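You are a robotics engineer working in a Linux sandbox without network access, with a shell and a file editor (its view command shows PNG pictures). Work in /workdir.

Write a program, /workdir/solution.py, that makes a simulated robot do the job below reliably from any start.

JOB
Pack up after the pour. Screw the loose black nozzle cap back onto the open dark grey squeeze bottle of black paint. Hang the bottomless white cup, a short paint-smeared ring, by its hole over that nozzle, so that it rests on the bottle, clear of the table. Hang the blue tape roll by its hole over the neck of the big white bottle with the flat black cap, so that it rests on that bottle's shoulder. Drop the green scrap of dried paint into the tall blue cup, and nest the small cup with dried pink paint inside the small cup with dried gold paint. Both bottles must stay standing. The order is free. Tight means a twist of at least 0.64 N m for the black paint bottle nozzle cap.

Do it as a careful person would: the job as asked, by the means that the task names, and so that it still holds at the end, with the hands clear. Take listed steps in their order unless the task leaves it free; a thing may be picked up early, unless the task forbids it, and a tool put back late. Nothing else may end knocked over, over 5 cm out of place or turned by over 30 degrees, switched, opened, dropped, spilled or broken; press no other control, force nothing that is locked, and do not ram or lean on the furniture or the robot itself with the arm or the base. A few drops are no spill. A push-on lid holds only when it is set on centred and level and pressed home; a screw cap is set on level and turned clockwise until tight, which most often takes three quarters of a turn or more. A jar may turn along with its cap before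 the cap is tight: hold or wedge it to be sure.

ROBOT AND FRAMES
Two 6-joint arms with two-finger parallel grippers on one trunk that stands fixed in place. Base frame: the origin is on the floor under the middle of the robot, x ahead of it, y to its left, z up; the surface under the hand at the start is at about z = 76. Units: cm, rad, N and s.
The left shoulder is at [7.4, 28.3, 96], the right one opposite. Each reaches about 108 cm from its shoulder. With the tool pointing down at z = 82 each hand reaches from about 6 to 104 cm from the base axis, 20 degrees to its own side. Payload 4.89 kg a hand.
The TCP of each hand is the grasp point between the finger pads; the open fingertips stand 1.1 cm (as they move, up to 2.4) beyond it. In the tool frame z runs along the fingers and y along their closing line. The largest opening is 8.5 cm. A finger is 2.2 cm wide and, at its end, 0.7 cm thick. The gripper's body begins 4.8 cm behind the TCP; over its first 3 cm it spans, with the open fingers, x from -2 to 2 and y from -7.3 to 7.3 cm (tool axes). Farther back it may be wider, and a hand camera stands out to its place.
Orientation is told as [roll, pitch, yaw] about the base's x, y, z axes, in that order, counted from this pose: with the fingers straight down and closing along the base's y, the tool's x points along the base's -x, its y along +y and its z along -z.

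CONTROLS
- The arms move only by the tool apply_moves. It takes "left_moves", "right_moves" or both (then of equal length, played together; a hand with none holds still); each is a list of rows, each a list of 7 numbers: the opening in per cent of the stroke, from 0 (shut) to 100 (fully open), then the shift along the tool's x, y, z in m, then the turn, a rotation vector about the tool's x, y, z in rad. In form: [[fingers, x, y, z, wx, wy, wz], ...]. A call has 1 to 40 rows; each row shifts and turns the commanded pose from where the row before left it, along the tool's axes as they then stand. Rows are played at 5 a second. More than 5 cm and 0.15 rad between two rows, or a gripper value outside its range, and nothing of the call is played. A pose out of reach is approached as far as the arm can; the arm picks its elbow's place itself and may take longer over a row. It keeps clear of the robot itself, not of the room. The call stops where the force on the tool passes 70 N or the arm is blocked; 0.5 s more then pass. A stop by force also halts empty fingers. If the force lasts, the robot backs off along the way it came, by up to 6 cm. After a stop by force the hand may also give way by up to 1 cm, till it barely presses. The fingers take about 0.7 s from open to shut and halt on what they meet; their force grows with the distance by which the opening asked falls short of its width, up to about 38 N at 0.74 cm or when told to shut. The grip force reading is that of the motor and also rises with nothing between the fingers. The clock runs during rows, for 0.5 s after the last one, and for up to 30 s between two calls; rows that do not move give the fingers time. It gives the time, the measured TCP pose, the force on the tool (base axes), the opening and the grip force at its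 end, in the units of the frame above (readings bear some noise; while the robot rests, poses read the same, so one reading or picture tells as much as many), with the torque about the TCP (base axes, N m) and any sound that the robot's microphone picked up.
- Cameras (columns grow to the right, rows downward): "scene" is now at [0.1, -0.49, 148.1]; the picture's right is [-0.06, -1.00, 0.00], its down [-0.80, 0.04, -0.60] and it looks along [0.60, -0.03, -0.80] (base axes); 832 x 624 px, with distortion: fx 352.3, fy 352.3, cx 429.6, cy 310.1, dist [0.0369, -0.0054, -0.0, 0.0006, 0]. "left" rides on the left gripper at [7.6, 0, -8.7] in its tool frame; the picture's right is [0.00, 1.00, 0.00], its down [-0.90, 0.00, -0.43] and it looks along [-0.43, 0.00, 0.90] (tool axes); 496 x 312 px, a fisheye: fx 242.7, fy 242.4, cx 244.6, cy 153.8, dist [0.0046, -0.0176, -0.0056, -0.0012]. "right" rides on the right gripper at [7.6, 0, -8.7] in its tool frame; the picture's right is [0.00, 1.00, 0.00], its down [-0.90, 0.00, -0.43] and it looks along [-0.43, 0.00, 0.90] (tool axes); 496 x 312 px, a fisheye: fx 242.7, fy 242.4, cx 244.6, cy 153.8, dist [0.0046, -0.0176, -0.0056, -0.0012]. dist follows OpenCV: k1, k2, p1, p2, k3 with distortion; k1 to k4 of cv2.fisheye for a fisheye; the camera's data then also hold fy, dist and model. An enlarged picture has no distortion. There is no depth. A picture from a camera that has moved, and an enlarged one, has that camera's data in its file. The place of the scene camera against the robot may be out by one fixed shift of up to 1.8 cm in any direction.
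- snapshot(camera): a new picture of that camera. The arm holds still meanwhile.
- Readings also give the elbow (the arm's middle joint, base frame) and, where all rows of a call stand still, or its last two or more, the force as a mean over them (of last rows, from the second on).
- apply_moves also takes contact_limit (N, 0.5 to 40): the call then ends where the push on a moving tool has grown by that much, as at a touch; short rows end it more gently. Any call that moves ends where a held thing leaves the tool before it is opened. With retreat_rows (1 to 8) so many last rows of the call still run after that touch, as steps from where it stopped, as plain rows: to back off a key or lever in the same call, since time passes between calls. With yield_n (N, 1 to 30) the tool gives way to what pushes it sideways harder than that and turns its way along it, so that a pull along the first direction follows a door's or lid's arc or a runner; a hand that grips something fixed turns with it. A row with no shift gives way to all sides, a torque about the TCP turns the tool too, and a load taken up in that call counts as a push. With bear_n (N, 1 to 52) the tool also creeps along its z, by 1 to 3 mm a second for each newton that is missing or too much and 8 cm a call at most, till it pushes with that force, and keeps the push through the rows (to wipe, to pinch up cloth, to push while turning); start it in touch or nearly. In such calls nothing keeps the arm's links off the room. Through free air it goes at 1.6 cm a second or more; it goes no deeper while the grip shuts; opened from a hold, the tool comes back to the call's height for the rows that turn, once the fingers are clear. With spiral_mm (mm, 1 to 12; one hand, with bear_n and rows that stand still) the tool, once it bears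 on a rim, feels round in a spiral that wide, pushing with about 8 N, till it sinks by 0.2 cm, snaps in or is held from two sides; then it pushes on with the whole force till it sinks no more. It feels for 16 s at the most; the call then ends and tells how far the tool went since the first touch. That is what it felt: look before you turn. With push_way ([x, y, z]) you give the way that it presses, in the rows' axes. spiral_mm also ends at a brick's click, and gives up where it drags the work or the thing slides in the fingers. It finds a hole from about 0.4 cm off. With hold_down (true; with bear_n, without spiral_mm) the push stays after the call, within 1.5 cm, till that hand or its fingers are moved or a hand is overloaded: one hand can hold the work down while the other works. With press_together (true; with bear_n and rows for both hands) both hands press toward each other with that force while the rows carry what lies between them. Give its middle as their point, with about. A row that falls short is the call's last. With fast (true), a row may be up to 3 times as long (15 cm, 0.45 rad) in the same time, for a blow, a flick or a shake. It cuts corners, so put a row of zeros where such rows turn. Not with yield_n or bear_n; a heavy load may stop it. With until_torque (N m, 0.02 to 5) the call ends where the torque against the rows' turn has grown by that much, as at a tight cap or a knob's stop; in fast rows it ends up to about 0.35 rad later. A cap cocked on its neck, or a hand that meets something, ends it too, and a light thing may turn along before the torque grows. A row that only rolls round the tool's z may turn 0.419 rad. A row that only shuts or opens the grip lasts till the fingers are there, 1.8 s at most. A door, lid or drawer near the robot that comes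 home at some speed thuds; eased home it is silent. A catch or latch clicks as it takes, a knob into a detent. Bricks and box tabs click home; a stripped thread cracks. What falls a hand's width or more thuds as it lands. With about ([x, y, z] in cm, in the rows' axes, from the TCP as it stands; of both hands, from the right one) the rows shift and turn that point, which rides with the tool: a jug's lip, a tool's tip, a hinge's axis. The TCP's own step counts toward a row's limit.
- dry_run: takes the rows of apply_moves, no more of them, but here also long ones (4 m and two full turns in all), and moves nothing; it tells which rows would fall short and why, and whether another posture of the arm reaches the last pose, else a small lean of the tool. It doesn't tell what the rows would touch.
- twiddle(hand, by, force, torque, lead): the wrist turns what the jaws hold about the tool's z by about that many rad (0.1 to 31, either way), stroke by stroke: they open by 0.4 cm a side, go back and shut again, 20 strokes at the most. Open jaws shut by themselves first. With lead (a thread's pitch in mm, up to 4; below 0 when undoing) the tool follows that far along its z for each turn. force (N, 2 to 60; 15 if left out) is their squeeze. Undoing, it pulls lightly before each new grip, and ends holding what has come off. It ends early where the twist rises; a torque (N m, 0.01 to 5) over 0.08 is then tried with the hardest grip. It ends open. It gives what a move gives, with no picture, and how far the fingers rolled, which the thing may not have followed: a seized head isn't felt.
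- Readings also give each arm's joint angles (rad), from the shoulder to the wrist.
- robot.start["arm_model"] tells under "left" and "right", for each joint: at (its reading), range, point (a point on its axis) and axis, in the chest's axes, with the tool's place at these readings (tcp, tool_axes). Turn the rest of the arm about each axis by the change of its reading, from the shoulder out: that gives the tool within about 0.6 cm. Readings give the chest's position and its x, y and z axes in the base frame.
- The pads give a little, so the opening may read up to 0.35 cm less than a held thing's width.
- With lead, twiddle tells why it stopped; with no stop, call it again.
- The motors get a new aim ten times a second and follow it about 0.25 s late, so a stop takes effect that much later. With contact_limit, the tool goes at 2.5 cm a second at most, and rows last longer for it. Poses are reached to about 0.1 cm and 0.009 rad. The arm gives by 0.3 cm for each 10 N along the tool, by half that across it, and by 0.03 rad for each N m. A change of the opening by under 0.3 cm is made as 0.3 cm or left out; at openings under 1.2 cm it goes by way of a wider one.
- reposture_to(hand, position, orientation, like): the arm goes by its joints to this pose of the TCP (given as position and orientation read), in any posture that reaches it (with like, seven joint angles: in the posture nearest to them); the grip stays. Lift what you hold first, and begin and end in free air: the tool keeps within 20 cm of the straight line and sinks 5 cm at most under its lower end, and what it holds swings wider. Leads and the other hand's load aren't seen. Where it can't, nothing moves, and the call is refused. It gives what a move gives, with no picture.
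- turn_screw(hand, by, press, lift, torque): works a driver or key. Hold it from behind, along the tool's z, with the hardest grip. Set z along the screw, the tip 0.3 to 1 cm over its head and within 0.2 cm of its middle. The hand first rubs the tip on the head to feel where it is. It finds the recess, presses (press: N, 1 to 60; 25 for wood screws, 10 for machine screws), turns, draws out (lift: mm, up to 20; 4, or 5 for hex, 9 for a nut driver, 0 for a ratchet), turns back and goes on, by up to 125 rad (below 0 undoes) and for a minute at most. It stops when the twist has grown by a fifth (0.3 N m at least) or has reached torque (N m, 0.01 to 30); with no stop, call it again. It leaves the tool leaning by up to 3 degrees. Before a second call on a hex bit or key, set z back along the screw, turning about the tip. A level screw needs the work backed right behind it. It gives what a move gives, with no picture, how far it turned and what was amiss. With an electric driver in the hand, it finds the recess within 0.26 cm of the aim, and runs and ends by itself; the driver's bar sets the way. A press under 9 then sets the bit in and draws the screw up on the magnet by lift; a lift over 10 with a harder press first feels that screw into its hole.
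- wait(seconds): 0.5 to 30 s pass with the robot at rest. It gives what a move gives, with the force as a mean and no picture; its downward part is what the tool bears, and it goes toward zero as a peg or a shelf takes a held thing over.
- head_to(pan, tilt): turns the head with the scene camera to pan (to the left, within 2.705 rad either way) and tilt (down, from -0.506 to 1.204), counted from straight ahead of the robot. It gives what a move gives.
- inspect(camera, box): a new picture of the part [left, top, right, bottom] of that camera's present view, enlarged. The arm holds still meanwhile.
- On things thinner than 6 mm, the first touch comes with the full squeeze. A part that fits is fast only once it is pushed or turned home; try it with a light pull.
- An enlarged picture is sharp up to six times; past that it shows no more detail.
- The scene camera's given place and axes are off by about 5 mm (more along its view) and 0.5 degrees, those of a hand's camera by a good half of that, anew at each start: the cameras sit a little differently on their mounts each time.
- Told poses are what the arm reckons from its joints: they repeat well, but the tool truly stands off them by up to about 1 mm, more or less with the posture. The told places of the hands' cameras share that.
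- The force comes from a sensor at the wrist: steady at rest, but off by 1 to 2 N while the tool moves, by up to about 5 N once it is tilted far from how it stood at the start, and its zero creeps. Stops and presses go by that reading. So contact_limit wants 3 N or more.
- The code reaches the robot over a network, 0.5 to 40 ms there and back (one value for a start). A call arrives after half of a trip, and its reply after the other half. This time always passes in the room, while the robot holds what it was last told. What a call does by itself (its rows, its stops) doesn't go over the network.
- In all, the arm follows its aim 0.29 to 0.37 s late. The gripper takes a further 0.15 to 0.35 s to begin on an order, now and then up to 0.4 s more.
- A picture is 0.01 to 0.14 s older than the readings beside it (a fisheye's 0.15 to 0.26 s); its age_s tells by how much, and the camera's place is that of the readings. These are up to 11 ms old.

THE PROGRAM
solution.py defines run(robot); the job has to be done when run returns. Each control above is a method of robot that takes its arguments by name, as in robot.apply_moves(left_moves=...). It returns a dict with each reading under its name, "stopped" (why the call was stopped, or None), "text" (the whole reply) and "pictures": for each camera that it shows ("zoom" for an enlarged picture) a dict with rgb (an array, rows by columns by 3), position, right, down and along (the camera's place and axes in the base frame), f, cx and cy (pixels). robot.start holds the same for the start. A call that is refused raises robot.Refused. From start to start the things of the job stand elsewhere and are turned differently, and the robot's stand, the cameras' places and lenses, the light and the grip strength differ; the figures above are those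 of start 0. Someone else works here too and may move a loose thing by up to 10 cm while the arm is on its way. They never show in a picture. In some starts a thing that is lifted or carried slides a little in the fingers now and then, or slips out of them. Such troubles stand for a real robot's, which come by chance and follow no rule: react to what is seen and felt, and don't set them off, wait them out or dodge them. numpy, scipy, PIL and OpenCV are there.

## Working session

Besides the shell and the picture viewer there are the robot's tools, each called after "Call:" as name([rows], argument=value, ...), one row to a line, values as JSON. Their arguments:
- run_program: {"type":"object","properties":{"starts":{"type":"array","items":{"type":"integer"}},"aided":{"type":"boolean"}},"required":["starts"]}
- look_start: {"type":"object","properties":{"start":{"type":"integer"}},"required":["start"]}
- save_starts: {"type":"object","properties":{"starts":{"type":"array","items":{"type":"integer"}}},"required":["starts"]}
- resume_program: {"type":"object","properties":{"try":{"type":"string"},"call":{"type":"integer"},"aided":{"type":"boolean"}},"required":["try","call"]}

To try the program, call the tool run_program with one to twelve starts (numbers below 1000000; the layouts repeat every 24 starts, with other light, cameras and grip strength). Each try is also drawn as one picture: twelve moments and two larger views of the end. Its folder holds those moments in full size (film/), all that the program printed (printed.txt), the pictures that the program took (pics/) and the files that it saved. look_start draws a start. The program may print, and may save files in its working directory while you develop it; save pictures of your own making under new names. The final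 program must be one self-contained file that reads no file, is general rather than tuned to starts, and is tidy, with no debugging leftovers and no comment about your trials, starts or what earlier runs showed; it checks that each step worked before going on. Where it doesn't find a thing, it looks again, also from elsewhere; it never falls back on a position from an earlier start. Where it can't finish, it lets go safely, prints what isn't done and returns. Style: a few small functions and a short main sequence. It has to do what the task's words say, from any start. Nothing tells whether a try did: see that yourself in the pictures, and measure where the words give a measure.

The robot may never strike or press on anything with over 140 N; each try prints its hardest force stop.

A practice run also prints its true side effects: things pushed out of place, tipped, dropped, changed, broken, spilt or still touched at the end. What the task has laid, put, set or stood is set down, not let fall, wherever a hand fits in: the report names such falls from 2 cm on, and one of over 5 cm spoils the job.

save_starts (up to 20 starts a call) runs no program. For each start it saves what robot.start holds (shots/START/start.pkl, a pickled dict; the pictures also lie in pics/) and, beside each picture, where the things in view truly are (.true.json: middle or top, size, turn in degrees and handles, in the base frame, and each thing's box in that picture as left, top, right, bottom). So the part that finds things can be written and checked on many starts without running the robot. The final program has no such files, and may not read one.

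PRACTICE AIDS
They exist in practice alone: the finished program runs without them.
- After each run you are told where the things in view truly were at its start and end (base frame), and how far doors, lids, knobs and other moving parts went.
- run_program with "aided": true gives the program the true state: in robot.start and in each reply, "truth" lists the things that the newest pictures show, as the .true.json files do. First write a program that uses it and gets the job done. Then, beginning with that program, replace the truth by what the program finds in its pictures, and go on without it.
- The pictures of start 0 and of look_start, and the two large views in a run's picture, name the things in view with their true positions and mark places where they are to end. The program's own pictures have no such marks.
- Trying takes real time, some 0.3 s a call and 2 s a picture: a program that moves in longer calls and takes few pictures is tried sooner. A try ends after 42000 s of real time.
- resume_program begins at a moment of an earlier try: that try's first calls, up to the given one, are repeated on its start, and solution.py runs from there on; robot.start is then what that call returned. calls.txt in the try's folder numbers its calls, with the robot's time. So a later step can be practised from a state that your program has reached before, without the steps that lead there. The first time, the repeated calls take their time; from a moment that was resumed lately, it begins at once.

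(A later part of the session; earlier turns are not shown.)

```bash
cd /workdir && sed -n 680,1000p dev/sol.py; cat dev/harness.py; cat dev/show.sh; cat dev/ed.py
```

```text
            rig.things[kind], grasp = seen, grasp + np.r_[shift, 0, 0, 0]
            if turned or np.linalg.norm(shift) > (1.2 if back else 0.7) or not rig.move(hand, [backed(grasp, back)], 4, 0.5):
                break
        else:
            return hand
        rig.move(hand, [backed(rig.pose(hand), max(10 - (grasp - rig.pose(hand))[:3] @ axes_of(grasp)[:, 2], 0))])
        if score < SEEN:
            raise Trouble(f'lost sight of the {kind}')
    raise Trouble(f'could not get round the {kind}')


def pick(rig, kind, hands=tuple(SIDE), pitches=PITCHES):
    """Take a thing and lift it; tells in which hand."""
    hand = approach(rig, kind, hands, pitches)
    rig.fingers(hand, GRIPS[kind].tight)
    rig.loads[hand] = kind, to_hand(rig.pose(hand), rig.things.pop(kind))
    if not holds(rig, hand):
        raise Trouble(f'the fingers missed the {kind}')
    rig.move(hand, [rig.pose(hand) + 6 * LIFT], step=2)
    return hand


def holds(rig, hand):
    return hand in rig.loads and rig.width(hand) > 0.5 and rig.readings[hand + '_gripper_force'] > 0.9


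def see_load(rig, hand):
    """Measure how the load sits in the fingers; returns the view with the load left out."""
    view, (kind, held), axes = rig.look(hand), rig.loads[hand], axes_of(rig.pose(hand)).T
    pose = to_world(rig.pose(hand), held)
    if kind == 'scrap':
        score, pose = track(view, kind, pose, 1)
    else:
        spread = np.block([[axes * [[0.5], [0.1], [0.5]], 0 * axes], [0 * axes, axes * [[0.03], [0.15], [0.03]]]])
        give = 1 - rig.width(hand) / GRIPS[kind].width if GRIPS[kind].tight else 0
        squeeze = np.eye(3) - give * np.outer(axes[1], axes[1])
        fits = [view.refine(kind, pose, size * spread, squeeze) for size in (0.2, 0.5, 1, 1, 1.5, 2)]
        score, pose = max(fits, key=lambda fit: fit[0] - 0.04 * np.linalg.norm(fit[1][:3] - pose[:3]))
    if score < SEEN:
        raise Trouble(f'the {kind} is not seen in the fingers')
    rig.loads[hand] = kind, to_hand(rig.pose(hand), pose)
    view.hide_thing(kind, pose)
    return view


def placings(rig, hand, middle, yaws):
    """Poses of the hand that bring its load's middle there, as upright as the hand can hold it."""
    kind, held = rig.loads[hand]
    pitch = 0 if kind == 'scrap' else np.clip(pitch_to_right(held[3:]), -0.8, 0.8)
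    poses = np.array([(0, 0, 0, 0, pitch, yaw) for yaw in yaws])
    poses[:, :3] = middle - axes_of(poses) @ held[:3]
    return poses


def let_go(rig, hand, opening):
    kind, held = rig.loads.pop(hand)
    rig.things[kind] = to_world(rig.pose(hand), held)
    rig.fingers(hand, opening)
    rig.move(hand, [rig.pose(hand) + 8 * LIFT], step=2)


def deliver(rig, hand):
    """Set the load on or into the thing where it belongs."""
    kind = rig.loads[hand][0]
    goal = GOALS[kind]
    for _ in range(5):
        base = rig.things[goal.base]
        poses = placings(rig, hand, np.r_[base[:2], TABLE + goal.height], np.radians(range(0, 360, 15)))
        pose = rig.choose([hand], poses, 0 * poses[:, 0], goal.release, base, TABLE)[1]
        rig.travel(hand, pose + 8 * LIFT + goal.ahead * np.array([np.cos(pose[5]), np.sin(pose[5]), 0, 0, 0, 0]))
        view = see_load(rig, hand)
        score, seen = relocate(rig, view, goal.base)
        if score < SEEN:
            raise Trouble(f'lost sight of the {goal.base}')
        rig.things[goal.base] = seen
        if np.linalg.norm(seen[:2] - base[:2]) > 1.5:
            continue
        pose = placings(rig, hand, np.r_[seen[:2], TABLE + goal.height], [pose[5]])[0]
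        rig.move(hand, [pose + 7 * LIFT], step=2)
        if rig.move(hand, [pose + 1.6 * LIFT], 3, 0.5):
            rig.move(hand, [pose], 3, 0.3)
        if kind == 'cap' and goal.play < rig.pose(hand)[2] - pose[2] < 1.6:
            rig.call('apply_moves', **{hand + '_moves': [[0] * 7] * 5}, bear_n=10, spiral_mm=5)
        if rig.pose(hand)[2] < pose[2] + goal.play:
            return let_go(rig, hand, goal.release)
        rig.move(hand, [pose + 8 * LIFT], step=2)
    raise Trouble(f'the {kind} would not go down')


def put_down(rig, hand):
    """Set the load on a free patch of the table, as upright as the hand can turn it."""
    kind, held = rig.loads[hand]
    spots = np.array([(x, y, 0) for x in rig.wall - np.array([26, 21, 16, 11]) for y in range(-40, 41, 4)])
    spots = spots[np.abs(spots[:, 1] - rig.things['black'][1]) < 32]
    costs = 0.03 * np.linalg.norm(spots[:, :2] - rig.pose(hand)[:2], axis=1) - np.minimum(rig.gaps(spots), 10)
    poses = np.vstack([placings(rig, hand, spot, np.radians(range(0, 360, 30))) for spot in spots[np.argsort(costs)[:8]]])
    poses[:, 2] += TABLE - surface(kind, to_world(poses[0], held))[..., 2].min()
    pose = rig.choose([hand], poses, np.repeat(np.sort(costs)[:8], 12), GOALS[kind].release, None, TABLE)[1]
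    rig.travel(hand, pose + 5 * LIFT)
    rig.move(hand, [pose], 3, 0.4)
    let_go(rig, hand, GOALS[kind].release)


def free_hands(rig):
    """After trouble: set down what is still held, open the hands and draw them back."""
    rig.call('wait', seconds=1.5)
    for hand in sorted(SIDE, key=lambda hand: -rig.pose(hand)[2]):
        try:
            if holds(rig, hand):
                rig.move(hand, [rig.pose(hand) + 4 * LIFT], step=2)
                put_down(rig, hand)
        except Trouble as trouble:
            print(f'Could not set the load down: {trouble}.')
        rig.loads.pop(hand, None)
        if rig.pose(hand)[2] < TABLE + 33:
            rig.fingers(hand, rig.width(hand) + 2)
            rig.move(hand, [backed(rig.pose(hand), 8)], 5, 0.5)
        rig.park(hand)


def in_place(rig, kind):
    goal, pose = GOALS[kind], rig.things[kind]
    miss = pose[:3] - np.r_[rig.things[goal.base][:2], TABLE + goal.height]
    return np.linalg.norm(miss) < goal.play + 0.3 and abs(pose[5]) > np.cos(goal.play / 3.5)


def arrived(rig, kind):
    """Look whether a thing is where it belongs; if it sits askew there, note how."""
    goal = GOALS[kind]
    rig.things.pop(kind, None)
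    view = overview(rig)
    middle = np.r_[rig.things[goal.base][:2], TABLE + goal.height]
    if kind == 'scrap':
        hand = 'left' if middle[1] > 0 else 'right'
        rig.opening[hand] = 8.5
        rig.travel(hand, np.r_[middle + [6, 0, 14], 0, 0, 0])
        return search_scrap(rig.look(hand), middle[:2], middle[:2], TABLE + 1.2)[0] > SEEN / 2
    view = rig.zoom(view, middle)
    score, pose = track(view, kind, np.r_[middle, UP], goal.play)
    if score < SURE - 0.06:
        askew = [(0, 0, middle[2] + rise, *axis) for rise in (0.7, 2, 3.3) for axis in leaning((20, 40, 60))]
        askew = loosen(view, kind, track(view, kind, np.r_[middle, UP], 2, askew))
        score, pose = askew if askew[0] > score + 0.1 else (score, pose)
    if score > SEEN:
        rig.things[kind] = pose
    return score > SEEN and in_place(rig, kind)


def screw_on(rig):
    """Hold the black bottle with the right hand; set the cap on it and turn it tight with the left."""
    approach(rig, 'black', ['right'], (-65, -55))
    rig.fingers('right', GRIPS['black'].tight)
    if not in_place(rig, 'cap'):
        deliver(rig, pick(rig, 'cap', ['left'], [0]))
    grasp = np.r_[rig.things['cap'][:2], TABLE + GOALS['cap'].height + 0.1, 0, 0, 0]
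    rig.opening['left'] = GRIPS['cap'].wide
    rig.travel('left', grasp + 8 * LIFT)
    if not rig.move('left', [grasp], 4, 0.5):
        raise Trouble('the fingers met the cap')
    reply = rig.call('twiddle', hand='left', by=12, force=20, torque=0.85, lead=3)
    rig.tight = 'torque asked for' in reply['text']
    for hand in SIDE:
        rig.fingers(hand, 8.5)
        rig.move(hand, [backed(rig.pose(hand), 10)], step=2)
        rig.park(hand)


def shift(rig, kind):
    """Take a thing to where it belongs, or set it upright if it lies too far over for that."""
    if kind == 'cap' and rig.things[kind][5] > 0.97:
        return screw_on(rig)
    hand = pick(rig, kind)
    if kind == 'cap' or kind != 'scrap' and abs(pitch_to_right(rig.loads[hand][1][3:])) > 0.82:
        return put_down(rig, hand)
    return deliver(rig, hand)


def bring(rig, kind):
    """Do one part of the job, over again after trouble; tells whether it is done."""
    for attempt in range(7):
        try:
            if attempt == 0 or kind not in rig.things:
                survey(rig, [kind], lost=attempt > 0)
            if kind not in rig.things or GOALS[kind].base not in rig.things:
                return False
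            shift(rig, kind)
        except Trouble as trouble:
            print(f'Trouble with the {kind}: {trouble}.')
            free_hands(rig)
        if arrived(rig, kind) and (rig.tight or kind != 'cap'):
            return True
    return False


def run(robot):
    rig, undone = Rig(robot), list(GOALS)
    try:
        rig.call('head_to', pan=0, tilt=0.9)
        survey(rig, [kind for kind in SHAPES if kind not in ('ring', 'scrap')])
        calibrate(rig)
        for kind in GOALS:
            if GOALS[kind].base not in undone and bring(rig, kind):
                undone.remove(kind)
        rig.park(*SIDE)
    except Trouble as trouble:
        print(f'Giving up: {trouble}.')
        free_hands(rig)
    print('Not done: ' + ', '.join(undone) if undone else 'All done.')


# ======== practice harness (not part of the final program) ========
import sys, time, pickle, functools, traceback
_LOG = open('log.txt', 'w', buffering=1); _DEPTH = [0]; _T = {}; _CALLS = [0]; _RIG = []
_N = {'black':'black paint bottle','ring':'bottomless plastic cup','tape':'masking tape','white':'bottle of titanium white acrylic','scrap':'dried paint skin','blue':'blue rinsing cup','pink':'used cup with dried pink paint','gold':'used cup with dried gold paint','cap':'black paint bottle nozzle cap'}
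def _f(x):
    if isinstance(x, (Rig, View)): return ''
    if isinstance(x, np.ndarray): return '[' + ' '.join(f'{a:.2f}' for a in x.ravel()) + ']' if x.size <= 8 else f'<{x.shape}>'
    if isinstance(x, (tuple, list)): return '(' + ','.join(_f(a) for a in x[:8]) + ')'
    if isinstance(x, (float, np.floating)): return f'{x:.2f}'
    return str(x)
def _say(*a): print('  ' * _DEPTH[0] + ' '.join(str(b) for b in a), file=_LOG)
def _err(kind, pose):
    t = _T.get(_N.get(kind))
    if t is None or pose is None: return ''
    d = pose[:3] - t['centre']; return f"ERR {_f(d)} tilt {np.degrees(np.arccos(np.clip(pose[5],-1,1))):.0f}/{t['tilt']}"
def _trace(name, quiet=False):
    fn = globals()[name]
    @functools.wraps(fn)
    def g(*a, **k):
        if not quiet: _say(f'{name}', _f([b for b in a if not isinstance(b, (Rig, View))]), f"#{_CALLS[0]} t={_RIG[0].readings['time']:.0f}" if _RIG else '')
        _DEPTH[0] += not quiet
        try: r = fn(*a, **k)
        except Exception as e: _say('!!', name, repr(e)); raise
        finally: _DEPTH[0] -= not quiet
        if quiet: _say(name, a[1] if name != 'hunt' else a[2], _f(r), _err(a[1] if name != 'hunt' else a[2], r[1]))
        elif name == 'see_load': k_, h_ = a[0].loads[a[1]]; _say('  held', _f(h_), _err(k_, to_world(a[0].pose(a[1]), h_)))
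        elif name == 'calibrate':
            for c, e in a[0].errors.items(): _say('  cam', c, _f(e[:3]), _f(np.degrees(e[3:])))
            for k_, p in a[0].things.items(): _say('  ', k_, _f(p[:3]), _err(k_, p))
        elif r is not None: _say('  ->', _f(r))
        return r
    globals()[name] = g
for _n in 'survey calibrate approach pick see_load deliver put_down free_hands arrived bring screw_on let_go'.split(): _trace(_n)
for _n in 'hunt loosen'.split(): _trace(_n, True)
_track0 = track
def track(view, kind, pose, radius, others=()):
    r = _track0(view, kind, pose, radius, others)
    if sys._getframe(1).f_code.co_name not in ('calibrate', 'overview'): _say('track', kind, radius, _f(r), _err(kind, r[1]))
    return r
_call0 = Rig.call
def _call(self, name, **a):
    if not _RIG: _RIG.append(self)
    r = _call0(self, name, **a); _CALLS[0] += 1
    for t in r.get('truth', []) or []: _T[t['name']] = t
    hand = a.get('hand') or ('left' if 'left_moves' in a else 'right')
    if name in ('snapshot', 'inspect'):
        pickle.dump((r, dict(_T), {k: v for k, v in self.readings.items() if k not in ('pictures', 'truth')}, self.errors, self.things, self.loads, self.wall), open(f'c{_CALLS[0]:03d}_{a["camera"]}_{sys._getframe(2).f_code.co_name}.pkl', 'wb'))
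    elif name == 'dry_run':
        if 'every row' not in r['text']: _say('dry', r['text'][:110].replace('\n', ' '))
    elif name in ('apply_moves', 'twiddle'):
        _say(f'#{_CALLS[0]}', sys._getframe(1).f_code.co_name, hand, _f(self.pose(hand)), 'w', self.width(hand), r[hand + '_gripper_force'], 'F', r[hand + '_wrist_force'], (r['stopped'] or '')[:60],
             *[l[:90] for l in r['text'].split('\n') if not l.startswith(('left', 'right', 'chest', 'head', 'time', 'stopped: the force on the tool ch'))])
    return r
Rig.call = _call
_choose0 = Rig.choose
def _choose(self, *a):
    r = _choose0(self, *a); _say('choose', _f(r), 'room', _f(self.room(r[0], r[1][None], a[3], a[4])), 'wall', _f(self.wall)); return r
Rig.choose = _choose
_run0 = run
def run(robot):
    t0, c0 = time.time(), time.process_time()
    try: _run0(robot)
    except Exception: traceback.print_exc(file=_LOG); raise
    finally: _say('real', round(time.time() - t0), 'cpu', round(time.process_time() - c0), 'robot', _RIG[0].readings['time'])
#!/bin/sh
# condensed log: show.sh rundir [from] [to]
grep -v -E "^ *(#[0-9]+ move .* F \[[^]]*\] *$|loosen|dry )" $1/log.txt | sed -e 's/ 0.00 0.00 1.00\]/]/; s/-0.00/0/g; s/0\.00/0/g; s/ tilt 0\/0//; s/stopped in row [0-9]* ([a-z]* hand): the force on the tool changed.*/TOUCH/' | cut -c1-170 | sed -n "${2:-1},${3:-400}p"
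P='/workdir/dev/sol.py'
class E:
    def __init__(e,p=P): e.p=p; e.s=open(p).read()
    def rep(e,a,b):
        assert e.s.count(a)==1,(e.s.count(a),a); e.s=e.s.replace(a,b)
    def block(e,start,end,new):
        i=e.s.index(start); j=e.s.index(end,i+1) if end else len(e.s); e.s=e.s[:i]+new+e.s[j:]
    def func(e,name,new):
        import re
        m=re.search(r'^( *)def '+name+r'\(',e.s,re.M); ind=m.group(1)
        n=re.compile(r'\n+(?='+(ind+r'(def |@)|' if ind else '')+r'[^ \n])').search(e.s,m.end())
        e.s=e.s[:m.start()]+new.strip('\n')+(e.s[n.start():] if n else '\n')
    def save(e): open(e.p,'w').write(e.s)
```

Call:
run_program(starts=[1,3,4,7,8,9], aided=true)

```text
start 1: the program ran to its end; ended at 313 s after 174 calls; force stops 0; side effects: none; picture: runs/017_start1/film.png
truly, at the start (base frame, cm): black paint bottle middle [50.0, 15.0, 86.4], turned -90.0 degrees; bottomless plastic cup middle [95.0, 15.0, 86.8], turned -90.0 degrees; masking tape middle [45.0, -22.0, 77.2], turned -90.0 degrees; bottle of titanium white acrylic middle [52.0, -5.0, 88.4], turned -90.0 degrees; dried paint skin middle [38.9, 26.9, 76.6], turned 0.0 degrees; blue rinsing cup middle [52.0, 30.0, 81.5], turned -90.0 degrees; used cup with dried pink paint middle [39.0, 7.0, 79.0], turned -90.0 degrees; used cup with dried gold paint middle [39.0, -7.0, 79.0], turned -90.0 degrees; titanium white acrylic cap middle [52.0, -5.0, 100.3], turned -90.0 degrees; black paint bottle nozzle cap middle [49.0, 43.0, 78.3], turned -90.0 degrees
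truly, at the end (base frame, cm): black paint bottle middle [50.0, 15.0, 86.4], turned -90.0 degrees; bottomless plastic cup middle [50.0, 15.0, 96.0], turned -90.0 degrees; masking tape middle [52.0, -4.9, 98.2], turned -75.0 degrees; bottle of titanium white acrylic middle [52.0, -5.0, 88.4], turned -90.0 degrees; dried paint skin middle [52.0, 30.0, 77.0], turned 88.0 degrees; blue rinsing cup middle [52.0, 30.0, 81.5], turned -90.0 degrees; used cup with dried pink paint middle [38.7, -6.8, 81.1], turned -111.0 degrees; used cup with dried gold paint middle [38.7, -6.8, 79.0], turned -82.0 degrees; black paint bottle nozzle cap middle [50.0, 15.0, 97.9], turned -25.0 degrees; white mixing cup middle [70.0, -51.0, 80.8], turned -90.0 degrees
truly, parts that move: paint spinner turns from 0 (shut) to 360 (open) degrees: -0 at the start, -0 to -0 on the way, -0 at the end
All done.

start 3: the program ran to its end; ended at 314 s after 168 calls; force stops 1, the hardest at 70 N; side effects: none; picture: runs/017_start3/film.png
truly, at the start (base frame, cm): black paint bottle middle [40.0, 15.0, 86.4], turned -90.0 degrees; bottomless plastic cup middle [85.0, 15.0, 86.8], turned -90.0 degrees; masking tape middle [35.0, -22.0, 77.2], turned -90.0 degrees; bottle of titanium white acrylic middle [42.0, -5.0, 88.4], turned -90.0 degrees; dried paint skin middle [28.9, 26.9, 76.6], turned 0.0 degrees; blue rinsing cup middle [42.0, 30.0, 81.5], turned -90.0 degrees; used cup with dried pink paint middle [29.0, 7.0, 79.0], turned -90.0 degrees; used cup with dried gold paint middle [29.0, -7.0, 79.0], turned -90.0 degrees; titanium white acrylic cap middle [42.0, -5.0, 100.3], turned -90.0 degrees; black paint bottle nozzle cap middle [39.0, 43.0, 78.3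], turned -90.0 degrees
truly, at the end (base frame, cm): black paint bottle middle [40.0, 14.9, 86.4], turned -91.0 degrees; bottomless plastic cup middle [40.0, 14.9, 96.0], turned -104.0 degrees; masking tape middle [42.0, -5.0, 98.2], turned -75.0 degrees; bottle of titanium white acrylic middle [42.0, -5.0, 88.4], turned -90.0 degrees; dried paint skin middle [42.3, 29.7, 77.0], turned 81.0 degrees; blue rinsing cup middle [42.0, 30.0, 81.5], turned -90.0 degrees; used cup with dried pink paint middle [29.0, -7.0, 81.1], turned -86.0 degrees; used cup with dried gold paint middle [29.0, -7.0, 79.0], turned -90.0 degrees; white mixing cup middle [60.0, -51.0, 80.8], turned -90.0 degrees; black paint bottle nozzle cap middle [40.0, 14.9, 97.9], turned -43.0 degrees; wooden stir stick middle [58.0, -62.0, 76.1], turned -8.0 degrees; wooden stir stick middle [59.0, -66.0, 76.1], turned 5.0 degrees
truly, parts that move: paint spinner turns from 0 (shut) to 360 (open) degrees: -0 at the start, -0 to -0 on the way, -0 at the end
Trouble with the scrap: stopped in row 3 (left hand): the held thing left the tool; the commanded pose is now the measured one.
All done.

start 4: the program ran to its end; ended at 483 s after 299 calls; force stops 0; side effects: none; picture: runs/017_start4/film.png
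truly, at the start (base frame, cm): black paint bottle middle [50.0, 0.0, 86.4], turned -90.0 degrees; bottomless plastic cup middle [95.0, 0.0, 86.8], turned -90.0 degrees; masking tape middle [45.0, -37.0, 77.2], turned -90.0 degrees; bottle of titanium white acrylic middle [52.0, -20.0, 88.4], turned -90.0 degrees; dried paint skin middle [38.9, 11.9, 76.6], turned 0.0 degrees; blue rinsing cup middle [52.0, 15.0, 81.5], turned -90.0 degrees; used cup with dried pink paint middle [39.0, -8.0, 79.0], turned -90.0 degrees; used cup with dried gold paint middle [39.0, -22.0, 79.0], turned -90.0 degrees; titanium white acrylic cap middle [52.0, -20.0, 100.3], turned -90.0 degrees; black paint bottle nozzle cap middle [49.0, 28.0, 78.3], turned -90.0 degrees
truly, at the end (base frame, cm): black paint bottle middle [50.6, -0.1, 86.4], turned -105.0 degrees; bottomless plastic cup middle [50.6, -0.1, 96.1], turned -89.0 degrees; masking tape middle [52.0, -20.0, 98.2], turned -75.0 degrees; bottle of titanium white acrylic middle [52.0, -20.0, 88.4], turned -90.0 degrees; dried paint skin middle [52.3, 14.7, 77.0], turned 81.0 degrees; blue rinsing cup middle [52.0, 15.0, 81.5], turned -90.0 degrees; used cup with dried pink paint middle [38.2, -22.3, 81.1], turned -116.0 degrees; used cup with dried gold paint middle [38.2, -22.3, 79.0], turned -90.0 degrees; titanium white acrylic cap middle [52.0, -20.0, 100.3], turned -90.0 degrees
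truly, parts that move: paint spinner turns from 0 (shut) to 360 (open) degrees: -0 at the start, -0.3 to -0 on the way, -0.3 at the end
Trouble with the ring: lost sight of the ring.
All done.

start 7: the program ran to its end; ended at 267 s after 148 calls; force stops 0; side effects: none; picture: runs/017_start7/film.png
truly, at the start (base frame, cm): black paint bottle middle [50.0, 5.0, 86.4], turned -90.0 degrees; bottomless plastic cup middle [95.0, 5.0, 86.8], turned -90.0 degrees; masking tape middle [45.0, -32.0, 77.2], turned -90.0 degrees; bottle of titanium white acrylic middle [52.0, -15.0, 88.4], turned -90.0 degrees; dried paint skin middle [38.9, 16.9, 76.6], turned 0.0 degrees; blue rinsing cup middle [52.0, 20.0, 81.5], turned -90.0 degrees; used cup with dried pink paint middle [39.0, -3.0, 79.0], turned -90.0 degrees; used cup with dried gold paint middle [39.0, -17.0, 79.0], turned -90.0 degrees; titanium white acrylic cap middle [52.0, -15.0, 100.3], turned -90.0 degrees; black paint bottle nozzle cap middle [49.0, 33.0, 78.3], turned -90.0 degrees
truly, at the end (base frame, cm): black paint bottle middle [50.1, 5.1, 86.4], turned -104.0 degrees; bottomless plastic cup middle [50.1, 5.1, 96.1], turned -105.0 degrees; masking tape middle [52.0, -15.0, 97.9], turned -60.0 degrees; bottle of titanium white acrylic middle [52.0, -15.0, 88.4], turned -90.0 degrees; dried paint skin middle [52.1, 19.7, 77.0], turned 71.0 degrees; blue rinsing cup middle [52.0, 20.0, 81.5], turned -90.0 degrees; used cup with dried pink paint middle [38.9, -17.0, 81.2], turned -106.0 degrees; used cup with dried gold paint middle [38.9, -17.1, 79.0], turned -89.0 degrees; titanium white acrylic cap middle [52.0, -15.0, 100.3], turned -90.0 degrees
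truly, parts that move: paint spinner turns from 0 (shut) to 360 (open) degrees: -0 at the start, -0 to -0 on the way, 0 at the end
All done.

start 8: the program ran to its end; ended at 355 s after 207 calls; force stops 0; side effects: none; picture: runs/017_start8/film.png
truly, at the start (base frame, cm): black paint bottle middle [50.0, 5.0, 86.4], turned -90.0 degrees; bottomless plastic cup middle [95.0, 5.0, 86.8], turned -90.0 degrees; masking tape middle [45.0, -32.0, 77.2], turned -90.0 degrees; bottle of titanium white acrylic middle [52.0, -15.0, 88.4], turned -90.0 degrees; dried paint skin middle [38.9, 16.9, 76.6], turned 0.0 degrees; blue rinsing cup middle [52.0, 20.0, 81.5], turned -90.0 degrees; used cup with dried pink paint middle [39.0, -3.0, 79.0], turned -90.0 degrees; used cup with dried gold paint middle [39.0, -17.0, 79.0], turned -90.0 degrees; titanium white acrylic cap middle [52.0, -15.0, 100.3], turned -90.0 degrees
truly, at the end (base frame, cm): black paint bottle middle [49.9, 5.1, 86.4], turned -105.0 degrees; bottomless plastic cup middle [49.9, 5.1, 96.1], turned -102.0 degrees; masking tape middle [52.0, -15.0, 97.9], turned -60.0 degrees; bottle of titanium white acrylic middle [52.0, -15.0, 88.4], turned -90.0 degrees; dried paint skin middle [52.3, 19.7, 77.1], turned 74.0 degrees; blue rinsing cup middle [52.0, 20.0, 81.5], turned -90.0 degrees; used cup with dried pink paint middle [38.7, -17.1, 81.1], turned -119.0 degrees; used cup with dried gold paint middle [38.7, -17.1, 79.0], turned -90.0 degrees; titanium white acrylic cap middle [52.0, -15.0, 100.3], turned -90.0 degrees
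truly, parts that move: paint spinner turns from 0 (shut) to 360 (open) degrees: -0 at the start, -0 to -0 on the way, -0 at the end
All done.

start 9: the program ran to its end; ended at 311 s after 173 calls; force stops 0; side effects: none; picture: runs/017_start9/film.png
truly, at the start (base frame, cm): black paint bottle middle [50.0, 10.0, 86.4], turned -90.0 degrees; bottomless plastic cup middle [95.0, 10.0, 86.8], turned -90.0 degrees; masking tape middle [45.0, -27.0, 77.2], turned -90.0 degrees; bottle of titanium white acrylic middle [52.0, -10.0, 88.4], turned -90.0 degrees; dried paint skin middle [38.9, 21.9, 76.6], turned 0.0 degrees; blue rinsing cup middle [52.0, 25.0, 81.5], turned -90.0 degrees; used cup with dried pink paint middle [39.0, 2.0, 79.0], turned -90.0 degrees; used cup with dried gold paint middle [39.0, -12.0, 79.0], turned -90.0 degrees; titanium white acrylic cap middle [52.0, -10.0, 100.3], turned -90.0 degrees; black paint bottle nozzle cap middle [49.0, 38.0, 78.3], turned -90.0 degrees
truly, at the end (base frame, cm): black paint bottle middle [50.0, 10.0, 86.4], turned -90.0 degrees; bottomless plastic cup middle [50.0, 10.0, 96.1], turned -90.0 degrees; masking tape middle [52.0, -10.0, 97.9], turned -60.0 degrees; bottle of titanium white acrylic middle [52.0, -10.0, 88.4], turned -90.0 degrees; dried paint skin middle [52.1, 25.0, 77.0], turned 91.0 degrees; blue rinsing cup middle [52.0, 25.1, 81.5], turned -90.0 degrees; used cup with dried pink paint middle [38.8, -11.9, 81.1], turned -99.0 degrees; used cup with dried gold paint middle [38.8, -11.9, 79.0], turned -91.0 degrees
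truly, parts that move: paint spinner turns from 0 (shut) to 360 (open) degrees: -0 at the start, -0 to -0 on the way, 0 at the end
All done.
```

```bash
cd /workdir && sh dev/show.sh runs/017_start3 | sed -n '/^bring (cap/,/^bring (pink/p'
```

```text
bring (cap) #19 t=38
  survey ((cap)) #19 t=38
    hunt cap (0.59,[39.06 43.16 78.20]) ERR [0.06 0.16 -0.10]
  screw_on () #20 t=38
    approach (black,(right),(-65,-55)) #20 t=38
      choose (right,[39.47 14.49 88.54 0 -1.13 0.79]) room [1.18] wall 53.05
      track black 1 (0.45,[39.97 15.02 86.40]) ERR [-0.03 0.02 0]
      track black 1 (0.46,[39.99 15.01 86.40]) ERR [-0.01 0.01 0]
      track black 1 (0.36,[39.83 14.88 86.40]) ERR [-0.17 -0.12 0]
      track black 11 (0.33,[39.75 14.84 86.40]) ERR [-0.25 -0.16 0]
      -> right
    #29 fingers right [39.40 14.43 88.53 -0.01 -1.14 0.79] w 7.21 28.4 F [-2.1, 7.4, 3.0] 
    pick (cap,(left),(0)) #29 t=59
      approach (cap,(left),(0)) #29 t=59
        choose (left,[39.06 43.16 78.28 0 0 0.52]) room [2.05] wall 53.05
        track cap 1 (0.60,[39.00 42.99 78.20]) ERR [0 -0.01 -0.10]
        track cap 1 (0.62,[38.99 42.96 78.20]) ERR [-0.01 -0.04 -0.10]
        track cap 1 (0.55,[39.02 43.02 78.20]) ERR [0.02 0.02 -0.10]
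        -> left
      #38 fingers left [39.11 43.01 78.29 0.01 0 0.52] w 5.08 34.8 F [0.5, 0.3, 0.1] 
      -> left
    deliver (left) #39 t=72
      choose (left,[39.89 14.82 98.09 0 0 -0.26]) room [7.89] wall 53.05
      see_load (left) #41 t=77
        held [0.03 -0.01 0.13 0.01 0 -1.00] ERR [0.11 0.07 -0.13]
      track black 1 (0.47,[39.92 15.08 86.40]) ERR [-0.08 0.08 0]
      #45 move left [40.01 15.09 99.10 0.01 0.01 -0.26] w 5.08 35.1 F [0.3, 0.5, 0.6] TOUCH
      #46 deliver left [40.63 15.11 98.21 0.01 0.03 -0.27] w 5.05 36.0 F [-10.3, 2.6, 8.4]  the left tool went since the first touch: [0.62, 0.04, 0.07]
      let_go (left,6.50) #46 t=100
        #47 fingers left [40.42 15.13 98.20 0.01 0.02 -0.28] w 6.56 0.0 F [0.2, -0.1, 0.1] 
    #51 screw_on left [40.14 15.04 97.84 -0.02 -0.01 -0.51] w 7.48 0.0 F [0.1, 0.1, -0.6] the twist at the wrist rose to the torque asked for fingers rolled: 4.294 stroke
    #52 fingers left [40.14 15.04 97.84 -0.02 -0.01 -0.51] w 8.53 0.1 F [-0.2, 0.1, -0.6] 
    #55 fingers right [39.37 14.41 88.55 -0.01 -1.14 0.79] w 8.53 0.1 F [-2.4, 7.4, 2.7] 
  arrived (cap) #57 t=153
    track cap 0.45 (0.50,[39.69 14.76 98.00]) ERR [-0.31 -0.14 0.10]
    -> True
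  -> True
bring (scrap) #59 t=153
  survey ((scrap)) #59 t=153
    hunt scrap (0.57,[28.88 27.30 76.65 1.00 0.05 0]) ERR [-0.02 0.40 0.05] tilt 90/0
  pick (scrap) #60 t=153
    approach (scrap,(left,right),(-45,-37,-30,-22,-15,0,15,30)) #60 t=153
      choose (left,[28.90 26.88 78.58 0 0.26 -1.52]) room [2.51] wall 53.05
      track scrap 1 (0.58,[29.12 27.12 76.65 1.00 0.07 0]) ERR [0.22 0.22 0.05] tilt 90/0
      track scrap 1 (0.58,[28.98 27.25 76.65 1.00 0.07 0]) ERR [0.08 0.35 0.05] tilt 90/0
      track scrap 1 (0.58,[29.02 27.26 76.65 1.00 0.06 0]) ERR [0.12 0.36 0.05] tilt 90/0
      -> left
    #69 fingers left [29.22 26.83 79.07 0 0.27 -1.52] w 4.13 3.3 F [2.5, -1.6, 5.1] stopped in row 1 (left hand): the force on the tool passed i stops so far: 1, the hard
    #70 move left [29.12 26.88 82.08 0 0.27 -1.52] w 3.92 0.1 F [0.5, 1.4, -0.4] stopped in row 3 (left hand): the held thing left the tool;  stops so far: 1, the hardest
    !! pick Trouble('stopped in row 3 (left hand): the held thing left the tool; the commanded pose is now the measured one')
  free_hands () #70 t=167
    #72 fingers left [29.10 26.86 82.11 0 0.27 -1.52] w 5.91 0.1 F [1.0, 1.0, -0.2]  stops so far: 1, the hardest at 70 N
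    #73 move left [29.25 24.69 89.84 0 0.27 -1.52] w 5.91 0.0 F [0.4, 0.8, -0.2]  stops so far: 1, the hardest at 70 N
    #74 move left [39.94 52.07 113.97 0 0 0] w 5.91 0.0 F [0.8, -0.4, 0.4]  stops so far: 1, the hardest at 70 N
  arrived (scrap) #74 t=179
    #76 move left [48.11 29.95 100.49 0 0 0] w 8.53 0.2 F [0.2, 0.1, 0.1]  stops so far: 1, the hardest at 70 N
    -> False
  survey ((scrap)) #77 t=182
    #78 move left [40.03 52.13 113.99 0 0 0] w 8.53 0.1 F [0.6, 0.4, 0.0]  stops so far: 1, the hardest at 70 N
    hunt scrap (0.58,[28.95 27.31 76.65 1.00 0.06 0]) ERR [-0.05 0.41 0.05] tilt 90/0
  pick (scrap) #79 t=185
    approach (scrap,(left,right),(-45,-37,-30,-22,-15,0,15,30)) #79 t=185
      choose (left,[28.97 26.89 78.58 0 0.26 -1.52]) room [2.44] wall 53.05
      #81 move left [29.07 24.35 88.24 0 0.27 -1.51] w 6.64 0.0 F [0.4, 1.0, 0.3]  stops so far: 1, the hardest at 70 N
      track scrap 1 (0.58,[29.06 27.30 76.65 1.00 0.05 0]) ERR [0.06 0.40 0.05] tilt 90/0
      #83 move left [29.21 25.74 82.41 0 0.26 -1.51] w 6.64 0.1 F [0.8, 0.6, 0.0]  stops so far: 1, the hardest at 70 N
      track scrap 1 (0.57,[29.06 27.31 76.65 1.00 0.04 0]) ERR [0.06 0.41 0.05] tilt 90/0
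      #85 move left [29.04 26.89 78.55 0 0.26 -1.51] w 6.64 0.0 F [0.4, 0.9, 0.5]  stops so far: 1, the hardest at 70 N
      track scrap 1 (0.58,[28.99 27.31 76.65 1.00 0.05 0]) ERR [-0.01 0.41 0.05] tilt 90/0
      #87 move left [29.04 26.88 78.54 0.01 0.26 -1.51] w 6.64 0.0 F [1.1, 0.9, 0.4]  stops so far: 1, the hardest at 70 N
      -> left
    #88 fingers left [29.05 26.87 78.65 0.01 0.26 -1.51] w 4.16 6.5 F [1.1, 0.6, 3.2]  stops so far: 1, the hardest at 70 N
    #89 move left [29.02 26.85 84.56 0.01 0.26 -1.51] w 4.16 5.8 F [0.7, 1.1, -0.2]  stops so far: 1, the hardest at 70 N
    -> left
  deliver (left) #89 t=199
    choose (left,[41.96 30.11 88.55 0 0 0]) room [5.39] wall 53.05
    #91 move left [45.97 30.16 96.57 0 0 0] w 4.16 6.1 F [0.2, 0.1, -0.5]  stops so far: 1, the hardest at 70 N
    see_load (left) #91 t=204
      track scrap 1 (0.56,[46.19 30.31 94.52 -0.12 -0.99 0]) ERR [-0.21 0.21 -0.08] tilt 90/15
      held [-0.21 0.15 2.05 0.12 -0.99 0] ERR [-0.21 0.21 -0.08] tilt 90/15
    track blue 1 (0.70,[41.94 30.06 81.50]) ERR [-0.06 0.06 0]
    #93 move left [41.75 29.91 95.50 0 0 0] w 4.16 5.9 F [0.8, -0.1, 0.0]  stops so far: 1, the hardest at 70 N
    #94 move left [41.68 29.90 90.14 0 0.01 0] w 4.16 5.7 F [0.7, 0.1, 0.3]  stops so far: 1, the hardest at 70 N
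    #95 move left [41.74 29.93 88.53 0 0 0] w 4.16 6.4 F [0.6, -0.2, 0.2]  stops so far: 1, the hardest at 70 N
    let_go (left,5.40) #95 t=210
      #96 fingers left [41.74 29.94 88.53 -0.01 0 0] w 5.4 0.1 F [0.1, -0.2, 0.3]  heard: thud stops so far: 1, the hardest at 70 N
      #97 move left [41.68 29.92 96.58 -0.01 0 0] w 5.4 0.0 F [0.2, 0.1, -0.3]  stops so far: 1, the hardest at 70 N
  arrived (scrap) #97 t=213
    #98 move left [40.02 51.94 114.04 0 0 0] w 5.4 0.0 F [0.6, 0.1, 0.1]  stops so far: 1, the hardest at 70 N
    #100 move left [47.88 30.06 100.39 0.01 0 0] w 8.53 0.1 F [0.5, 0.5, 0.6]  stops so far: 1, the hardest at 70 N
    -> True
  -> True
bring (pink) #101 t=219
```

```bash
cd /workdir && sh dev/show.sh runs/017_start4 1 900 | sed -n '/^bring (ring/,$p'
```

```text
bring (ring) #264 t=421
  survey ((ring)) #264 t=421
    hunt ring (0.54,[95.18 0.28 86.78]) ERR [0.18 0.28 -0.02]
  pick (ring) #265 t=421
    approach (ring,(left,right),(-45,-37,-30,-22,-15,0,15,30)) #265 t=421
      choose (left,[95.18 0.28 87.63 0 -0.38 -0.79]) room [4.86] wall 62.42
      track ring 1 (0.46,[95.14 -0.24 86.78]) ERR [0.14 -0.24 -0.02]
      track ring 1 (0.07,[95.41 -2.14 86.78]) ERR [-3.29 -7.34 -0.02]
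      track ring 11 (0.36,[98.98 5.14 86.78]) ERR [0.28 -0.06 -0.02]
      !! approach Trouble('lost sight of the ring')
    !! pick Trouble('lost sight of the ring')
  free_hands () #271 t=435
    #273 fingers left [92.45 2.43 96.88 0 -0.39 -0.79] w 8.48 0.0 F [0.2, -0.9, -0.8] 
  arrived (ring) #275 t=448
    track ring 1.2 (0.15,[49.38 -0.02 96.00]) ERR [-49.32 -5.22 9.20]
    track ring 2 (0.23,[48.78 -0.09 96.70 -0.34 0.06 0.94]) ERR [-49.92 -5.29 9.90] tilt 20/0
    -> False
  survey ((ring)) #277 t=448
    hunt ring (0.46,[98.81 5.49 86.78]) ERR [0.11 0.29 -0.02]
  pick (ring) #278 t=448
    approach (ring,(left,right),(-45,-37,-30,-22,-15,0,15,30)) #278 t=448
      choose (left,[98.81 5.49 87.63 0 -0.52 -0.79]) room [4.09] wall 62.42
      track ring 1 (0.38,[99.31 4.63 86.78]) ERR [0.61 -0.57 -0.02]
      track ring 11 (0.38,[99.31 4.63 86.78]) ERR [0.61 -0.57 -0.02]
      track ring 1 (0.39,[98.36 5.52 87.17 0.03 0.03 1.00]) ERR [-0.34 0.32 0.37] tilt 3/0
      track ring 11 (0.39,[98.35 5.51 87.17 0.03 0.03 1.00]) ERR [-0.35 0.31 0.37] tilt 3/0
      track ring 1 (0.31,[98.46 5.42 87.12 -0.01 0.04 1.00]) ERR [-0.24 0.22 0.32] tilt 2/0
      track ring 11 (0.32,[98.53 5.36 87.12 -0.02 0.03 1.00]) ERR [-0.17 0.16 0.32] tilt 2/0
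      -> left
    #287 fingers left [98.85 5.27 87.79 0 -0.53 -0.79] w 5.64 4.2 F [-0.2, -1.3, 1.2] 
    -> left
  deliver (left) #288 t=465
    choose (left,[50.43 -0.06 96.94 0 -0.52 -0.79]) room [6.74] wall 62.42
    see_load (left) #290 t=469
      held [0.51 -0.02 0.85 -0.52 0.03 -0.85] ERR [0.01 -0.04 -0.05] tilt 2/0
    track cap 1 (0.54,[50.50 0.05 98.00]) ERR [-0.10 0.15 0.10]
    let_go (left,8.50) #294 t=476
      #295 fingers left [50.48 0.12 97.01 0 -0.56 -0.79] w 8.51 0.1 F [-0.3, -1.3, -0.3] 
  arrived (ring) #296 t=479
    track ring 1.2 (0.47,[50.72 -0.10 96.00]) ERR [0.12 0 -0.10] tilt 0/1
    -> True
  -> True
real 653 cpu 33 robot 483.0
```

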